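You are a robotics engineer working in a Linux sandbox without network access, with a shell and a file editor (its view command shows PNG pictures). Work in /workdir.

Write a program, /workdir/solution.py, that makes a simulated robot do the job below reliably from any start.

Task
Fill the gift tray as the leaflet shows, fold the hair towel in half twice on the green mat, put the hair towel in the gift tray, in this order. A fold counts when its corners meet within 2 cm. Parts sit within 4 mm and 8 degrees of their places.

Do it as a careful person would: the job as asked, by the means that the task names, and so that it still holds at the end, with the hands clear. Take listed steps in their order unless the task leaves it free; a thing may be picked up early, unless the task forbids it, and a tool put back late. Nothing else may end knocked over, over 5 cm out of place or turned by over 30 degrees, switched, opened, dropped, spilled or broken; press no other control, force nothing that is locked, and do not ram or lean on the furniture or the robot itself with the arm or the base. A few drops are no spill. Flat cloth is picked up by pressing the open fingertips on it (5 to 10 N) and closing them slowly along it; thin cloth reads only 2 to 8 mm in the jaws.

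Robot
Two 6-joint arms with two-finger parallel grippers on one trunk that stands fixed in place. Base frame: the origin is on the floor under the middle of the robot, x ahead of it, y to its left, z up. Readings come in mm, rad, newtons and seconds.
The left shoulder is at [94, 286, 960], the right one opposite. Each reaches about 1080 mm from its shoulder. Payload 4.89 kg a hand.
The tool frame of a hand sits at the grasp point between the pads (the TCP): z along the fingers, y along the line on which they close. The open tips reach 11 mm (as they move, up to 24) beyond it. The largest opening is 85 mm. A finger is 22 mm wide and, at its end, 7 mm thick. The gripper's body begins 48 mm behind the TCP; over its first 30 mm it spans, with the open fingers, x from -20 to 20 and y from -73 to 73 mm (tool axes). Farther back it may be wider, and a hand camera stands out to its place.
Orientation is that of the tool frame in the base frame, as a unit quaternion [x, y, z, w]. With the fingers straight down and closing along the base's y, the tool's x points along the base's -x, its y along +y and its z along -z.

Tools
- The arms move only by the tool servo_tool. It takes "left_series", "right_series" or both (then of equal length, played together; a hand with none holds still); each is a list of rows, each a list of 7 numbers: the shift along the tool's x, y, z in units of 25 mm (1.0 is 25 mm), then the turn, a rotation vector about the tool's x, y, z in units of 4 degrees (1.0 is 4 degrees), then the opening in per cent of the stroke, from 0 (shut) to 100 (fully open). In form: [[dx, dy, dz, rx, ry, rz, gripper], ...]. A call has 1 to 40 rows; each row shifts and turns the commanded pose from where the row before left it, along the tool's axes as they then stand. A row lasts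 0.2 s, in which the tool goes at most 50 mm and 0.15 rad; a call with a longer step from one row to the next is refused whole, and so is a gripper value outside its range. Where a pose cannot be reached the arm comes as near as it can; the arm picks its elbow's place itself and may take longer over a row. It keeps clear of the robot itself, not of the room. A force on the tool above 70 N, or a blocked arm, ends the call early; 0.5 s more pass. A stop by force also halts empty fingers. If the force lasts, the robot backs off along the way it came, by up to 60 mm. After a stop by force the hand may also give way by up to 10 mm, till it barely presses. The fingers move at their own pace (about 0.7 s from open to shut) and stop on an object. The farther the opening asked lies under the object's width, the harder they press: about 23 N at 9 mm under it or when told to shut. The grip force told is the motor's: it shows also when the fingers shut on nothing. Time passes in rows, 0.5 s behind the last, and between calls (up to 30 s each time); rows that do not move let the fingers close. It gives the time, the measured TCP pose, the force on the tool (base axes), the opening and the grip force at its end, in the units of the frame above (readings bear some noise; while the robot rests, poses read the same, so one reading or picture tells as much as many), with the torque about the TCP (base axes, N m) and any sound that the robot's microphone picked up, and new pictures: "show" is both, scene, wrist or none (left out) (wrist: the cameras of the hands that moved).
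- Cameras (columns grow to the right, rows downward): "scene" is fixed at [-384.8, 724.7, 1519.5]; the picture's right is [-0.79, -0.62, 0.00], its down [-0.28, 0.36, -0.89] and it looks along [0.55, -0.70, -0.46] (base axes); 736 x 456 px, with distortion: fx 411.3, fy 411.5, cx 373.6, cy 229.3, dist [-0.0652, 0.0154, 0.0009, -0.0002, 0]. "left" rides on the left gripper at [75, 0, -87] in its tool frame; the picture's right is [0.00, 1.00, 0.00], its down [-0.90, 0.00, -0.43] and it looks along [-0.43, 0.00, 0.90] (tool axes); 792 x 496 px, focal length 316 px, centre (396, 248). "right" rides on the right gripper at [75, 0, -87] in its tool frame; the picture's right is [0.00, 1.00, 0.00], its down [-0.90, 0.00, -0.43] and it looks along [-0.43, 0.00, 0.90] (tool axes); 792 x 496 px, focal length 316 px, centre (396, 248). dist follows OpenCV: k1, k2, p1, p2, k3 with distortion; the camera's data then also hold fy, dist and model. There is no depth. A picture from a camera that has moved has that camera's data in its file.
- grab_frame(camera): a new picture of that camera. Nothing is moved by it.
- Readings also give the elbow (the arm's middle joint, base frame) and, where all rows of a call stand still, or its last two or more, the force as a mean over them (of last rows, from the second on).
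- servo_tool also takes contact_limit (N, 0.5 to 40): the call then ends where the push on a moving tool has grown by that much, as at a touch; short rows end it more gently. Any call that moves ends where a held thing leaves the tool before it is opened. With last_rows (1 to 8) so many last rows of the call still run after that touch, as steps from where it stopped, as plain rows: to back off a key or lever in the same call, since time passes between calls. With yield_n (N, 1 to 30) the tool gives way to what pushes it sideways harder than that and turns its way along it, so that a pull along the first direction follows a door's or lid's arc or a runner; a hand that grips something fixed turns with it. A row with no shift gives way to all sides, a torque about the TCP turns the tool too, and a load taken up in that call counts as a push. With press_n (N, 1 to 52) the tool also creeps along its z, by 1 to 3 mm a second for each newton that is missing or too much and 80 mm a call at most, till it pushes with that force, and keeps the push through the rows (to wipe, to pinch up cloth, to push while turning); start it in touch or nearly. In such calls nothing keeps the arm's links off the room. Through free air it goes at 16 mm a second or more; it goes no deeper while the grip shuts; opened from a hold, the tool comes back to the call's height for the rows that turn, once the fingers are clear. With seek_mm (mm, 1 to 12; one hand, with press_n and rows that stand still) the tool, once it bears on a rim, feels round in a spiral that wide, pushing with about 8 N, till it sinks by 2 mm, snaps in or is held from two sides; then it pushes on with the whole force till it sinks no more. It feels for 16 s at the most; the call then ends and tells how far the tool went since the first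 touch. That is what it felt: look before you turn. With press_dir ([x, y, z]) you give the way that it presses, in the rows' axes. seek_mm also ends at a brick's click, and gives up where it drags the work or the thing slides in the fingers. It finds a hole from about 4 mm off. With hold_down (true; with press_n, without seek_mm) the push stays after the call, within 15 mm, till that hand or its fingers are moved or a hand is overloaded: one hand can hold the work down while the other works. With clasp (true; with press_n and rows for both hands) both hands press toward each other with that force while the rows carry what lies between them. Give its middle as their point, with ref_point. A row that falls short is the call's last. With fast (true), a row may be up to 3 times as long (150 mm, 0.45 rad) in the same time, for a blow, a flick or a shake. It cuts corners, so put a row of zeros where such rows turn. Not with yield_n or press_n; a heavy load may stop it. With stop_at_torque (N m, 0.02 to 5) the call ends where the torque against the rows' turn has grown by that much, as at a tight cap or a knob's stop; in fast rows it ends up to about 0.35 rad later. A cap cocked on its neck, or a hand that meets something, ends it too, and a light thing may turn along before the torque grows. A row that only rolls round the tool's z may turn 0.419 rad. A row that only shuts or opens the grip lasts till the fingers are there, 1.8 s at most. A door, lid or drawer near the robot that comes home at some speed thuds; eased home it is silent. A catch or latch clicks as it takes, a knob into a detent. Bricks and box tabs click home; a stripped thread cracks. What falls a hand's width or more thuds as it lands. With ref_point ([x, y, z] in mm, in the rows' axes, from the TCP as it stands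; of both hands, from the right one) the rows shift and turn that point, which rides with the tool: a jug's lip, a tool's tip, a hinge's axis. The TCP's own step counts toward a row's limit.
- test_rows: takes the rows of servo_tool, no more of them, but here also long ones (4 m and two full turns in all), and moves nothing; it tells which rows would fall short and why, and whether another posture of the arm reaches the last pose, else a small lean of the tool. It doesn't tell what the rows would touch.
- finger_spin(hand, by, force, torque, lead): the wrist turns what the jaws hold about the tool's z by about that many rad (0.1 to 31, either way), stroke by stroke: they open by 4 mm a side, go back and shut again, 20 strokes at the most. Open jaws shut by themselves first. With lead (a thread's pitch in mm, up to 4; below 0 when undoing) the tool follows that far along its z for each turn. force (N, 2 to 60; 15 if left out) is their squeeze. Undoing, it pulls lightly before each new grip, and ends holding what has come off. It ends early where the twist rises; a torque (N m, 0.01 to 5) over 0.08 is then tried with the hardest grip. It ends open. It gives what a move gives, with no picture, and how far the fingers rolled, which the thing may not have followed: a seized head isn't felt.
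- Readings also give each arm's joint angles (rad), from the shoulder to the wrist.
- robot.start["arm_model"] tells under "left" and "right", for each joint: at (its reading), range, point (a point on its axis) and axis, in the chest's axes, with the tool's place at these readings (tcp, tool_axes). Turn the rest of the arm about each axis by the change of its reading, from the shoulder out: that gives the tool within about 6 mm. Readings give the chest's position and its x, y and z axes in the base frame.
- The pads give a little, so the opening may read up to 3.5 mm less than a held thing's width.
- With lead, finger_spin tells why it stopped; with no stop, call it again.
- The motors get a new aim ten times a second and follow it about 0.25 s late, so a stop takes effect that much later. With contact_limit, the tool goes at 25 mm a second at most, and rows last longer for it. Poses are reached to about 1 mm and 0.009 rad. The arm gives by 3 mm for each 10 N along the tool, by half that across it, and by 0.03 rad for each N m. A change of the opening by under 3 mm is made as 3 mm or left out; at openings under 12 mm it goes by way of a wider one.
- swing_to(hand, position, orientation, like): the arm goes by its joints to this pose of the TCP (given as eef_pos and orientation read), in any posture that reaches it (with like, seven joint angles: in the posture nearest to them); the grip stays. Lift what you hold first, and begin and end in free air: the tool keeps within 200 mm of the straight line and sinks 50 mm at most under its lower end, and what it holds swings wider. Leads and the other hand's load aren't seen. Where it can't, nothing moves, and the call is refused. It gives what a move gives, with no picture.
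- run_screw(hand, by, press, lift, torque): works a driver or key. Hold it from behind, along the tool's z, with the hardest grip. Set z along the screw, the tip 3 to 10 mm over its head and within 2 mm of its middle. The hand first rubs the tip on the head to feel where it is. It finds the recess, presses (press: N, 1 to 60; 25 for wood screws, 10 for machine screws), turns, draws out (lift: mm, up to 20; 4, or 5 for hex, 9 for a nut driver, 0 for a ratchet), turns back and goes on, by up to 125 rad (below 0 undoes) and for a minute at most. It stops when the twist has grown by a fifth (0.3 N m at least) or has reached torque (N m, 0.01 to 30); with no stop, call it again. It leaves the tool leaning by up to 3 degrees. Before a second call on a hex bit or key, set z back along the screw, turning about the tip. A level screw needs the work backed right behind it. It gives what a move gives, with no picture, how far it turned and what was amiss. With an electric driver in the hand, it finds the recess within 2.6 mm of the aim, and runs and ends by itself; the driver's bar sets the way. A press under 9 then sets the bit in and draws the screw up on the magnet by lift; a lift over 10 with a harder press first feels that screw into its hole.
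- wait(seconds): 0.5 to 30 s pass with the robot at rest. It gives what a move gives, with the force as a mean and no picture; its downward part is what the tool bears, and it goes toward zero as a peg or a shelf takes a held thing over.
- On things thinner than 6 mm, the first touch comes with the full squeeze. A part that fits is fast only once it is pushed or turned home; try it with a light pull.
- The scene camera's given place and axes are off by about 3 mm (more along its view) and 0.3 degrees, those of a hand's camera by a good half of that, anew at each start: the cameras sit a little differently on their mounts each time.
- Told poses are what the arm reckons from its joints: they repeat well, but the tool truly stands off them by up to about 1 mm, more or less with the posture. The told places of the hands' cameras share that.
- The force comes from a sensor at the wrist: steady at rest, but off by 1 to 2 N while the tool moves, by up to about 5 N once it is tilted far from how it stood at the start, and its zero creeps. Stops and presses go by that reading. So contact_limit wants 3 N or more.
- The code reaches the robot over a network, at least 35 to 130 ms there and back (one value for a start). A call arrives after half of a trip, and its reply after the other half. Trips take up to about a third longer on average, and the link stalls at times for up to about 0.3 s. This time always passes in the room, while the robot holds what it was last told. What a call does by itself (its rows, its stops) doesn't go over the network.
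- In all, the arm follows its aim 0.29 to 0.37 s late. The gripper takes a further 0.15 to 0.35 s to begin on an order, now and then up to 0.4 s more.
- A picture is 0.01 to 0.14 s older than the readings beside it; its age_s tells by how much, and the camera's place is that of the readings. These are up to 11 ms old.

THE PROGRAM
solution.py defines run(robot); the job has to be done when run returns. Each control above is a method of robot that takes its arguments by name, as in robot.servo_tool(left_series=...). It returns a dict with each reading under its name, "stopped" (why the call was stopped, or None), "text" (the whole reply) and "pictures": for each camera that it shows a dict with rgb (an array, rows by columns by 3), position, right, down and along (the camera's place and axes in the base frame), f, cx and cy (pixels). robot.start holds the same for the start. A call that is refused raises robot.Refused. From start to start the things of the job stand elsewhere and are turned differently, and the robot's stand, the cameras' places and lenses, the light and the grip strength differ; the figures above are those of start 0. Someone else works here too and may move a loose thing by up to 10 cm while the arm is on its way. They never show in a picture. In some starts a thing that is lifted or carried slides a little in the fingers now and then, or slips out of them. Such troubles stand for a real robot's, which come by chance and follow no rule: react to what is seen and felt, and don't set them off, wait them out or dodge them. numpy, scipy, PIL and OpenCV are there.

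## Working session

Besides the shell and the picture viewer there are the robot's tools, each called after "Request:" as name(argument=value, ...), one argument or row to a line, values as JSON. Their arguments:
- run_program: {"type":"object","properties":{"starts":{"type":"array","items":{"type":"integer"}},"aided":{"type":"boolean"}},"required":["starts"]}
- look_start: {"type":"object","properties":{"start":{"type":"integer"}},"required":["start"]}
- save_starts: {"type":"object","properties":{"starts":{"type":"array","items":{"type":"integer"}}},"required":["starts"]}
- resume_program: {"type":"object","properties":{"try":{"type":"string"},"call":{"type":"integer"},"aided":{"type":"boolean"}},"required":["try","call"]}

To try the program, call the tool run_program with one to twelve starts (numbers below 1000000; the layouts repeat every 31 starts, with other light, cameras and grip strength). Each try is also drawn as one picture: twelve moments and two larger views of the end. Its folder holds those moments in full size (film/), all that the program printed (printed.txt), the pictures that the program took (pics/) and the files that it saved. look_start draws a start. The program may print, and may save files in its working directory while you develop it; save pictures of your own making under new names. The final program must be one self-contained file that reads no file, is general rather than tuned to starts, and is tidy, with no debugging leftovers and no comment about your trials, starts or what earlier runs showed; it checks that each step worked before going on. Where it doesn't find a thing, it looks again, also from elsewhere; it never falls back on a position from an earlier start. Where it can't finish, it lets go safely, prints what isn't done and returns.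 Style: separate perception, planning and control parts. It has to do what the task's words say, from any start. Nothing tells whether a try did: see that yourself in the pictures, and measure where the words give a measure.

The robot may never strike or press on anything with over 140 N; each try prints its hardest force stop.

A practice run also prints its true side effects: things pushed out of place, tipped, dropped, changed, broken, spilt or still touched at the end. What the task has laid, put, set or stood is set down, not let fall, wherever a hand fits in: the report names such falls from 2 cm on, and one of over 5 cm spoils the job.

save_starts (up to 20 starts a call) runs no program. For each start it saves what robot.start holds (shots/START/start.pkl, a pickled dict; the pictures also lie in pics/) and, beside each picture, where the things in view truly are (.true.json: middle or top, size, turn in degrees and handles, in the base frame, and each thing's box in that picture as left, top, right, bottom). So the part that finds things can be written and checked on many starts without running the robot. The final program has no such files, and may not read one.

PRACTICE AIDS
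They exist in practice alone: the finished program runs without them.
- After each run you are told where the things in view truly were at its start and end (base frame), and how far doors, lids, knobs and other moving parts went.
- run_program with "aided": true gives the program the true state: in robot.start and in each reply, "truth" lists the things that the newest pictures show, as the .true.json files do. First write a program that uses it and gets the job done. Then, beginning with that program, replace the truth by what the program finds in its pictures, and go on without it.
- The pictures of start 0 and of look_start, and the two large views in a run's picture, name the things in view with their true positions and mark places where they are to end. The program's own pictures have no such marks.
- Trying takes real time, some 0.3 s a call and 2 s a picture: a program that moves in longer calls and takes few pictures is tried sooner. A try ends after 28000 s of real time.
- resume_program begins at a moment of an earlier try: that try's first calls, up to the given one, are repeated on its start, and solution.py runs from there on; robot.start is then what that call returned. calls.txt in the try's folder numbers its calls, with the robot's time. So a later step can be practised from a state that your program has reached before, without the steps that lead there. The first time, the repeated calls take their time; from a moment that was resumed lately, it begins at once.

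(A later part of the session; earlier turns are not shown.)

```bash
cd /workdir && wc -l src/*.py dev/*.py && cat src/a_base.py
```

```text
   160 src/a_base.py
   214 src/b_see.py
   106 src/c_cloth.py
   154 src/d_plan.py
   166 src/d_plan2.py
   137 src/e_control.py
   151 src/f_tray.py
   136 src/g_towel.py
    24 src/h_run.py
     1 dev/cfg.py
     3 dev/crop.py
    50 dev/dry.py
    19 dev/e1.py
    88 dev/e10.py
    53 dev/e11.py
    31 dev/e12.py
    96 dev/e13.py
    83 dev/e14.py
    20 dev/e15.py
    12 dev/e16.py
    20 dev/e2.py
    18 dev/e3.py
    18 dev/e4.py
    29 dev/e5.py
    19 dev/e6.py
    21 dev/e7.py
    20 dev/e8.py
    61 dev/e9.py
    28 dev/fake.py
    31 dev/fitcoll.py
    31 dev/fitcoll2.py
    11 dev/fitcoll3.py
    17 dev/geo.py
    14 dev/heaps.py
    62 dev/lib0.py
     4 dev/load.py
    17 dev/mont.py
    18 dev/note.py
   120 dev/p1_base.py
    77 dev/p2_control.py
     3 dev/sub.py
    15 dev/summ.py
    12 dev/t2.py
    14 dev/t_col.py
    26 dev/t_heap.py
    14 dev/t_kin.py
    10 dev/t_layout.py
    21 dev/t_pre.py
    35 dev/t_rim.py
    15 dev/t_wall.py
     8 dev/truth.py
     8 dev/x1.py
    12 dev/x2.py
   140 dev/x_cloth.py
    86 dev/x_common.py
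  2759 total
"""Fill the gift tray, fold the hair towel twice on the mat and lay it in the tray."""

import itertools
from dataclasses import dataclass

import cv2
import numpy as np
from scipy import ndimage, optimize
from scipy.spatial.transform import Rotation

HANDS = ("left", "right")
SIDE = {"left": 1, "right": -1}
UP = np.array([0.0, 0.0, 1.0])
DEG = np.pi / 180

# Sizes of the things and of the gripper, in mm. On the table, u points to the back and v to the left.
TABLE = 740.0
MAT_TOP = TABLE + 2
MAT_SIZE = (336.0, 480.0)
MAT_COLOUR = np.array([76.0, 100.0, 86.5])
TRAY_SIZE = (268.0, 268.0)
TRAY_FLOOR = TABLE + 5
TRAY_RIM = TABLE + 35
WELL_RIM = TABLE + 26
POCKET_RIM = TABLE + 21.5
WELL_RADIUS = 19.9
WELL_ROW = -99.0
POCKET_SIZE = (36.0, 58.0)
DIVIDER = -65.8
BAY = 34.0
BAY_SIZE = (190.0, 258.0)
BOTTLE_RADIUS, BOTTLE_HEIGHT, SHOULDER_HEIGHT, CAP_RADIUS = 16.0, 84.0, 64.0, 11.5
SOAP_SIZE = (28.0, 50.0, 40.0)
TOWEL_WIDTH, TOWEL_LENGTH, LAYER = 272.0, 415.0, 6.0
STROKE = 85.0
FINGER_TIP = 21.0
CAMERA = np.array([75.0, 0.0, -87.0])


@dataclass(frozen=True)
class Part:
    name: str
    hue: float | None
    seat: float


# The leaflet's order, with each bottle's hue and each part's place along the tray's front row.
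PARTS = (Part("shampoo", 120.0, 98.0), Part("conditioner", 285.0, 40.0),
         Part("shower gel", 208.0, -18.0), Part("soap", None, -89.7))


class Setback(Exception):
    """A step did not work out and has to be tried again or given up."""


# ================================================================ geometry

def unit(v):
    v = np.asarray(v, float)
    return v / max(np.linalg.norm(v), 1e-9)


def length(v):
    return float(np.linalg.norm(v))


def heading(angle):
    return np.array([np.cos(angle), np.sin(angle)])


def bearing(v):
    return float(np.arctan2(v[1], v[0]))


def leftward(v):
    return np.array([-v[1], v[0]])


def wrap(angle, period=2 * np.pi):
    return (angle + period / 2) % period - period / 2


def at(xy, z):
    """Points on the table, lifted to a height."""
    xy = np.asarray(xy, float)[..., :2]
    return np.concatenate([xy, np.broadcast_to(z, xy.shape[:-1])[..., None]], axis=-1)


def turn(axis, angle):
    return Rotation.from_rotvec(unit(axis) * angle).as_matrix()


def swing(direction, angle):
    """The turn that swings a downward finger's tip toward a level direction."""
    return turn(np.cross(at(direction, 0.0), UP), angle)


def tool_axes(yaw, tilt=0.0):
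    """Fingers down, the camera facing `yaw`; `tilt` swings the fingertips that way too."""
    return swing(heading(yaw), tilt) @ turn(UP, yaw) @ np.diag([-1.0, 1.0, -1.0])


def other_hand(hand):
    return HANDS[1 - HANDS.index(hand)]


@dataclass
class Frame:
    """A place and a direction on the table."""
    o: np.ndarray
    yaw: float

    @property
    def u(self):
        return heading(self.yaw)

    @property
    def v(self):
        return leftward(self.u)

    def point(self, u, v):
        return self.o + np.multiply.outer(u, self.u) + np.multiply.outer(v, self.v)

    def local(self, xy):
        return (np.asarray(xy)[..., :2] - self.o) @ np.array([self.u, self.v]).T

    def moved(self, u, v, angle=0.0):
        return Frame(self.point(u, v), self.yaw + angle)

    def facing(self, direction, period=np.pi):
        """The same rectangle, with the one of its like directions that is nearest to a given one."""
        return Frame(self.o, bearing(direction) + wrap(self.yaw - bearing(direction), period))

    def holds(self, xy, size):
        return (np.abs(self.local(xy)) < np.array(size) / 2).all(-1)

    def corners(self, size):
        return self.point(np.array([-1, 1, 1, -1]) * size[0] / 2, np.array([-1, -1, 1, 1]) * size[1] / 2)


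@dataclass
class Pose:
    p: np.ndarray
    R: np.ndarray

    def shifted(self, by):
        return Pose(self.p + by, self.R)

    def raised(self, z):
        return Pose(at(self.p, z), self.R)

    def toward(self, other, share):
        spin = Rotation.from_matrix(self.R.T @ other.R).as_rotvec()
        return Pose(self.p + share * (other.p - self.p),
                    self.R @ Rotation.from_rotvec(share * spin).as_matrix())

    def angle_to(self, other):
        return float(np.arccos(np.clip((np.trace(self.R.T @ other.R) - 1) / 2, -1, 1)))
```

```bash
cd /workdir && cat src/d_plan.py src/d_plan2.py
```

```text
# ================================================================ planning

ROW_TIME = 0.2
ROW_TURN = 0.14
SAFE = TABLE + 140


class Arm:
    """Closed-form kinematics of one arm in its elbow-up posture."""

    def __init__(self, model, chest):
        pts = np.array(model["point"], float) + chest
        axis = np.array(model["axis"], float)
        self.base = pts[0]
        self.limits = np.array(model["range"], float)[[0, 1, 3, 4, 5, 6]]
        self.mirror = -axis[0][2]
        side = axis[1]

        def in_plane(a, b):
            return length((b - a) - ((b - a) @ side) * side)

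        self.upper = in_plane(pts[1], pts[3])
        self.fore = in_plane(pts[3], pts[4])
        self.shoulder_offset = (pts[1] - pts[0]) @ side
        self.wrist_offset = (pts[5] - pts[0]) @ side
        self.wrist = (pts[6] - pts[5]) @ axis[5] * self.mirror
        self.hand = (np.array(model["tcp"]) + chest - pts[5]) @ np.array(model["tool_axes"])[2]

    def solve(self, pose):
        """Joint angles and link points for a pose, or None where it is out of reach."""
        z = pose.R[:, 2]
        centre = pose.p - self.hand * z
        radius = length((centre - self.base)[:2])
        if radius < 1.5 * abs(self.wrist_offset):
            return None
        azimuth = bearing(centre - self.base) - np.arcsin(self.wrist_offset / radius)
        ahead = at(heading(azimuth), 0.0)
        side = np.cross(UP, ahead)
        if abs(z @ side) > 0.95:
            return None
        neck = unit(np.cross(z, side))
        wrist = centre - self.wrist * neck - self.wrist_offset * side
        r, h = (wrist - self.base) @ ahead, wrist[2] - self.base[2]
        bend = (r * r + h * h - self.upper ** 2 - self.fore ** 2) / (2 * self.upper * self.fore)
        if abs(bend) > 1:
            return None
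        bend = np.arccos(bend)
        lift = np.arctan2(r, h) - np.arctan2(self.fore * np.sin(bend), self.upper + self.fore * np.cos(bend))
        pitch = np.arctan2(neck[2], neck @ ahead)
        roll = np.arctan2(pose.R[:, 1] @ neck, -pose.R[:, 0] @ neck)
        joints = np.array([-self.mirror * azimuth, lift, bend, lift + bend + pitch,
                           np.arccos(-self.mirror * z @ side), -self.mirror * roll])
        elbow = self.base + self.upper * (np.sin(lift) * ahead + np.cos(lift) * UP)
        return joints, dict(side=side, elbow=elbow, wrist=wrist, neck=neck, centre=centre)


class Room:
    """Tells which poses the arms reach clear of each other and of the leaflets and wall behind the mat."""

    RADII = np.array([42, 42, 42, 42, 42, 38, 25, 25, 12.0])
    GAP = 10.0
    LEAFLET_FOOT, LEAFLET_HEIGHT, WALL = 226.0, 275.0, 510.0

    def __init__(self, start):
        self.arms = {h: Arm(start["arm_model"][h], np.array(start["chest position"])) for h in HANDS}
        self.mat = None

    def body(self, hand, pose):
        """Points along the forearm, wrist, gripper and camera, or None where the pose cannot be taken."""
        arm = self.arms[hand]
        joints, link = arm.solve(pose) or (None, None)
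        if link is None or joints[2] < 0.25 or (np.abs(joints - arm.limits.mean(1)) + 0.06
                                                 > np.ptp(arm.limits, axis=1) / 2).any():
            return None
        inward, nape = link["side"] * np.sign(arm.wrist_offset), link["centre"] - 100 * link["neck"]
        z = pose.R[:, 2]
        tool = pose.p + np.array([[0, 0, -140], [0, 0, -70], [0, 30, -50], [0, -30, -50], [30, 0, -100],
                                  [75, 0, -95], [0, 0, -40], [0, 0, 10]]) @ pose.R.T
        ends = np.vstack([link["elbow"], link["wrist"], link["wrist"] - 35 * inward, link["wrist"] + 60 * inward,
                          link["wrist"], nape, nape - 35 * link["neck"], link["centre"],
                          link["centre"] - 35 * z, link["centre"] + 100 * z, tool]).reshape(-1, 2, 1, 3)
        points = ends[:, 0] + np.linspace(0, 1, 10)[:, None] * (ends[:, 1] - ends[:, 0])
        if tool[5, 2] < TABLE + 62:
            return None
        if self.mat is not None:
            back, height = self.mat.local(points)[..., 0], points[..., 2] - TABLE
            to_leaflet = np.maximum(0.87 * (self.LEAFLET_FOOT - back) + 0.49 * height, height - self.LEAFLET_HEIGHT)
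            if (np.minimum(to_leaflet, self.WALL - back) < self.RADII[:, None]).any():
                return None
        return points

    def allows(self, poses):
        bodies = [self.body(hand, pose) for hand, pose in poses.items()]
        if any(body is None for body in bodies):
            return False
        if len(bodies) == 1:
            return True
        apart = np.linalg.norm(bodies[0][:, None, :, None] - bodies[1][None, :, None, :], axis=-1).min((2, 3))
        return bool((apart - self.RADII[:, None] - self.RADII).min() > self.GAP)

    def allows_tracks(self, tracks, resting=None):
        return all(self.allows({**(resting or {}), **dict(zip(tracks, poses))}) for poses in zip(*tracks.values()))

    def allows_legs(self, *legs):
        """Whether hands can go through these sets of waypoints one after the other, with any other hand at rest."""
        ways = {h: [pose for leg in legs for pose in leg[h]] for h in legs[0]}
        resting = {h: self.rest(h) for h in HANDS if h not in ways}
        return self.allows_tracks(ways) and self.allows_tracks(make_tracks(ways, 240.0), resting)

    def nearest(self, xy, hands=HANDS):
        return sorted(hands, key=lambda h: length(self.arms[h].base[:2] - xy))

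    def rest(self, hand):
        """A pose out of the other hand's way."""
        poses = [Pose(np.array([480.0, SIDE[hand] * y, TABLE + 340]), tool_axes(0.0)) for y in (460, 380, 300, 220)]
        return next((pose for pose in poses if self.allows({hand: pose})), poses[-1])


def make_tracks(ways, speed, eased=False):
    """One pose a row through each hand's waypoints, in step; `eased` starts and stops gently."""
    legs = max(len(way) for way in ways.values()) - 1
    ways = {h: list(way) + [way[-1]] * (legs + 1 - len(way)) for h, way in ways.items()}
    rows = np.array([max(max(length(w[k + 1].p - w[k].p) / (speed * ROW_TIME), w[k].angle_to(w[k + 1]) / ROW_TURN)
                         for w in ways.values()) for k in range(legs)])
    if eased:
        pace = np.convolve(np.ones(max(1, int(np.ceil(rows.sum())))), np.hanning(6)[1:-1])
        times = np.cumsum(pace) / pace.sum() * rows.sum()
    else:
        rows = np.ceil(rows - 1e-3)
        times = np.arange(max(1, rows.sum())) + 1
    stations = np.interp(times, np.r_[0, np.cumsum(rows + 1e-9)], np.arange(legs + 1))
    stations = [(min(int(s), legs - 1), s) for s in stations]
    return {h: [way[k].toward(way[k + 1], s - k) for k, s in stations] for h, way in ways.items()}


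def overhead_way(start, *goals):
    """Up, across above everything that stands on the table, and down."""
    return [start] + [pose.raised(max(pose.p[2], SAFE)) for pose in (start, *goals)] + [goals[-1]]


def viewpoint(target, height, yaw, slant=0.0, lead=0.0):
    """The pose whose camera sees a point from a height, `slant` off the vertical and `lead` off the fingers' line."""
    axes = tool_axes(yaw, slant - lead)
    return Pose(at(target - heading(yaw) * height * np.tan(slant), TABLE + height) - axes @ CAMERA, axes)


def finger_room(xy, yaw, opening, obstacles):
    """How far the open fingers at a place stay from the other parts."""
    gaps = [25.0]
    for u, v in np.abs(Frame(xy, yaw).local(np.reshape(obstacles, (-1, 2)))):
        gaps.append(np.hypot(max(u - 12, 0), max(v - opening / 2 - 22, 0)) - BOTTLE_RADIUS)
    return min(gaps)


PINCH = 47.0


def finger_depth(axes, opening):
    """How far the lowest corner of the fingertips is under the grasp point."""
    return float(np.abs(axes[2]) @ [11, opening / 2 + 7, FINGER_TIP])


def descents(grips):
    return {h: [grip.raised(SAFE), grip] for h, grip in grips.items()}


class Laying:
    """How a hanging towel, held by two corners, is trailed on to a place away from the robot."""

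    def __init__(self, room, place, tray):
        self.place = place
        over_tray = tray.holds(place.point(-228, np.linspace(-200, 200, 9)), np.array(TRAY_SIZE) + 20).any()
        self.profile = [(-60, 345), (-175 if over_tray else -228, 290), (-148, 263), (-88, 225), (97, 50), (115, 35)]
        self.axes = {}
        for hand in HANDS:
            yaw = place.yaw - SIDE[hand] * 45 * DEG
            leans = itertools.product((20, 30, 40), (0, 45, 90, 135, -45))
            for lean, aside in leans:
                self.axes[hand] = swing(heading(yaw + SIDE[hand] * aside * DEG), lean * DEG) @ tool_axes(yaw)
                if all(room.allows_legs({hand: self.way(hand, half)}) for half in (150, 197)):
                    break
            else:
                raise Setback("the towel cannot be laid down there")

    def way(self, hand, half):
        return [Pose(at(self.place.point(u, SIDE[hand] * half), TABLE + height), self.axes[hand])
                for u, height in self.profile]

    def hanging(self, half):
        return {h: self.way(h, half)[:1] for h in HANDS}

    def drawing_back(self, half):
        return {h: self.way(h, half)[1:2] for h in HANDS}

    def trailing(self, half):
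        return {h: self.way(h, half)[2:] for h in HANDS}


def corner_pairs(tips, place, just_held):
    """Pairs of the outline's tips for the left and right hand, those likeliest to span a long edge first."""
    def doubt(pair):
        left, right = pair
        blunt = sum(max(corner.angle / DEG - 105, 0) for corner in pair)
        again = all(any(length(corner.tip - xy) < 65 for xy in just_held) for corner in pair)
        turned_over = leftward(right.tip - left.tip) @ (left.outward + right.outward) < 0
        return abs(length(left.tip - right.tip) - TOWEL_LENGTH) + 2.5 * blunt + 200 * again + 20 * turned_over

    pairs = itertools.combinations(sorted(tips, key=lambda corner: -place.local(corner.tip)[1]), 2)
    return sorted(((left, right) for left, right in pairs if length(left.tip - right.tip) > 150), key=doubt)


def corner_grips(room, hand, corner):
    """Reachable poses for pinching a corner, the best first: upright and shutting along its middle line."""
    spot, yaw = corner.tip - 30 * corner.outward, bearing(corner.outward) - SIDE[hand] * np.pi / 2
    turns = itertools.product(range(-160, 181, 20), (0, 15, -15, 28, -28, 40, -40, -48))
    for twist, tilt in sorted(turns, key=lambda t: abs(t[0]) + 1.5 * abs(t[1])):
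        axes = tool_axes(yaw + twist * DEG, tilt * DEG)
        grip = Pose(at(spot, MAT_TOP + finger_depth(axes, PINCH)), axes)
        if room.allows_tracks(descents({hand: grip})):
            yield grip


def plan_opening(room, laying, pairs):
    """Grips on the first pair of corners that can be lifted, and half the distance at which to hold them."""
    for pair in pairs[:6]:
        options = [list(itertools.islice(corner_grips(room, h, corner), 6)) for h, corner in zip(HANDS, pair)]
        for left, right in itertools.product(*options):
            grips, half = {"left": left, "right": right}, min(length(left.p - right.p) / 2, 165)
            if room.allows_legs({h: [grip, grip.raised(SAFE)] for h, grip in grips.items()}, laying.hanging(half)):
                return grips, half
    raise Setback("no two corners of the towel can be reached")


def plan_lengthwise_fold(room, sheet):
    """For each hand: a grip at the middle of a short edge, and ways that lift it and lay it down toward the robot."""
    frame, grips, lifts, lays = sheet.frame, {}, {}, {}
    path = [(0, 30, 0, 1), (0, 120, 14, 0.45), (70, 172, 25, 0),
            (20, 145, 30, 0), (-20, 110, 38, 0), (-85, 45, 48, 0), (-105, 26.5, 50, 0)]
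    for hand, end in zip(HANDS, (sheet.corners[2:], sheet.corners[:2])):
        spot = end.mean(0) - SIDE[hand] * 18 * frame.v + 2 * frame.u
        for tilt in (8, 0, -8, 16, -16, 24, -24):
            axes = tool_axes(frame.yaw - SIDE[hand] * np.pi / 2, tilt * DEG)
            way = [Pose(at(spot + u * frame.u, TABLE + height),
                        swing(frame.u, roll * DEG) @ turn(UP, skew * TUNE['skew'] * DEG) @ axes)
                   for u, height, roll, skew in path]
            if room.allows_legs(descents({hand: way[0]}), {hand: way}):
                grips[hand], lifts[hand], lays[hand] = way[0], way[1:3], way[3:]
                break
    if len(grips) < 2:
        raise Setback("the open towel is out of reach")
    return grips, lifts, lays


def plan_crosswise_fold(room, strip):
    """A hand, its grip near the strip's left end, the arc that carries it to the right end, and its way out."""
    left, right = strip.corners[2], strip.corners[1]
    frame = Frame(left, bearing(left - right) - np.pi / 2)
    for tilt, hand, back in itertools.product((0, 12, 24, 34), room.nearest(strip.frame.o), (0, 1)):
        axes = tool_axes(frame.yaw + back * np.pi, (-1) ** back * tilt * DEG)
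        grip = Pose(at(frame.point(-34, -TUNE['reach']), TABLE + 32), axes)
        end = Pose(at(right - 34 * frame.u + TUNE['short'] * frame.v, TABLE + 44), swing(frame.v, 45 * DEG) @ axes)
        arc = [grip.toward(end, (1 - np.cos(a)) / 2).shifted(130 * np.sin(a) * UP) for a in np.linspace(0, np.pi, 13)[1:]]
        out = [end.shifted(at(-40 * frame.v, rise)) for rise in (14, 50)] + [Pose(at(end.p, SAFE), axes)]
        if room.allows_legs(descents({hand: grip}), {hand: arc + out}):
            return hand, grip, arc, out
    raise Setback("the folded towel is out of reach")


def spatula(yaw, roll, tilt=0.0):
    """Fingers that shut along a heading and point back along it by `roll`, so that one lies under the other."""
    return swing(heading(yaw), -roll * DEG) @ tool_axes(yaw - np.pi / 2, tilt * DEG)


def towing(spine, tray, tilt):
    """Ways that tow the folded towel by its spine: up to the tray's side, over its wall, and down in the bay."""
    gate = tray.point(BAY, -185)
    bend = abs(wrap(tray.yaw - spine.yaw))
    handles = [spine.o, spine.point(0, 20 + 70 * bend), gate - 90 * tray.v + (15 + 30 * bend) * tray.u, gate]
    approach, tail, cross, z = [], spine.point(0, -120), TUNE['cross'], TUNE['z']
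    for share in np.linspace(0, 1, 11)[1:]:
        head = np.array([(1 - share) ** 3, 3 * share * (1 - share) ** 2, 3 * share ** 2 * (1 - share), share ** 3]) @ handles
        tail = head - 120 * unit(head - tail)
        rise = max(0.0, 2 * share - 1)
        approach.append(Pose(at(head, TABLE + 50 + (z - 50) * rise),
                             spatula(bearing(head - tail), 45 + (cross - 45) * rise, tilt * share)))
    along = tray.yaw + np.pi / 2
    over = [Pose(at(tray.point(BAY, v), TABLE + z), spatula(along, cross, tilt)) for v in (-100, 100)]
    return approach, over, [Pose(at(tray.point(BAY, 88), TRAY_FLOOR + 38), spatula(along, 35))]


def plan_stowing(room, packet, tray):
    """A hand, its pose just before the folded towel's spine, and the ways that tow it into the bay."""
    spine = Frame(packet.corners[2:].mean(0), packet.frame.yaw)
    ready = Pose(at(spine.point(0, TUNE['gap']), MAT_TOP + 42), spatula(spine.yaw + np.pi / 2, 45))
    for tilt, hand in itertools.product((0, 10, 20), HANDS):
        ways = towing(spine, tray, tilt)
        if room.allows_legs(descents({hand: ready}), *({hand: way} for way in ways)):
            return hand, ready, ways
    raise Setback("the towel cannot be taken to the tray")


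def plan_laying(room, mat, tray):
    """The place on the mat, across the robot, where the open towel leaves all later steps within reach."""
    square = mat if abs(wrap(mat.yaw)) < 55 * DEG else mat.facing([1.0, 0.0], np.pi / 2)
    size = np.array([TOWEL_WIDTH, TOWEL_LENGTH])
    slack = np.maximum(np.abs(square.local(mat.corners(MAT_SIZE))).max(0) - size / 2, 0)
    square = Frame(square.o + 10 * mat.u * (slack.min() == 0), square.yaw)
    places = [square.moved(*(slack * shares)) for shares in itertools.product(np.linspace(-1, 1, 9), (-0.8, 0, 0.8))]
    for place in sorted(places, key=lambda p: length(p.o - [795.0, 0.0])):
        try:
            laying = Laying(room, place, tray)
            plan_lengthwise_fold(room, Sheet(place.moved(8, 0).corners(size)))
            plan_crosswise_fold(room, Sheet(place.moved(-20, 0).corners(size * [0.52, 1.03])))
            plan_stowing(room, Sheet(place.moved(-20, -104).corners(size * 0.52)), tray)
            return laying
        except Setback:
            continue
    raise Setback("no place on the mat is within reach for folding")
```

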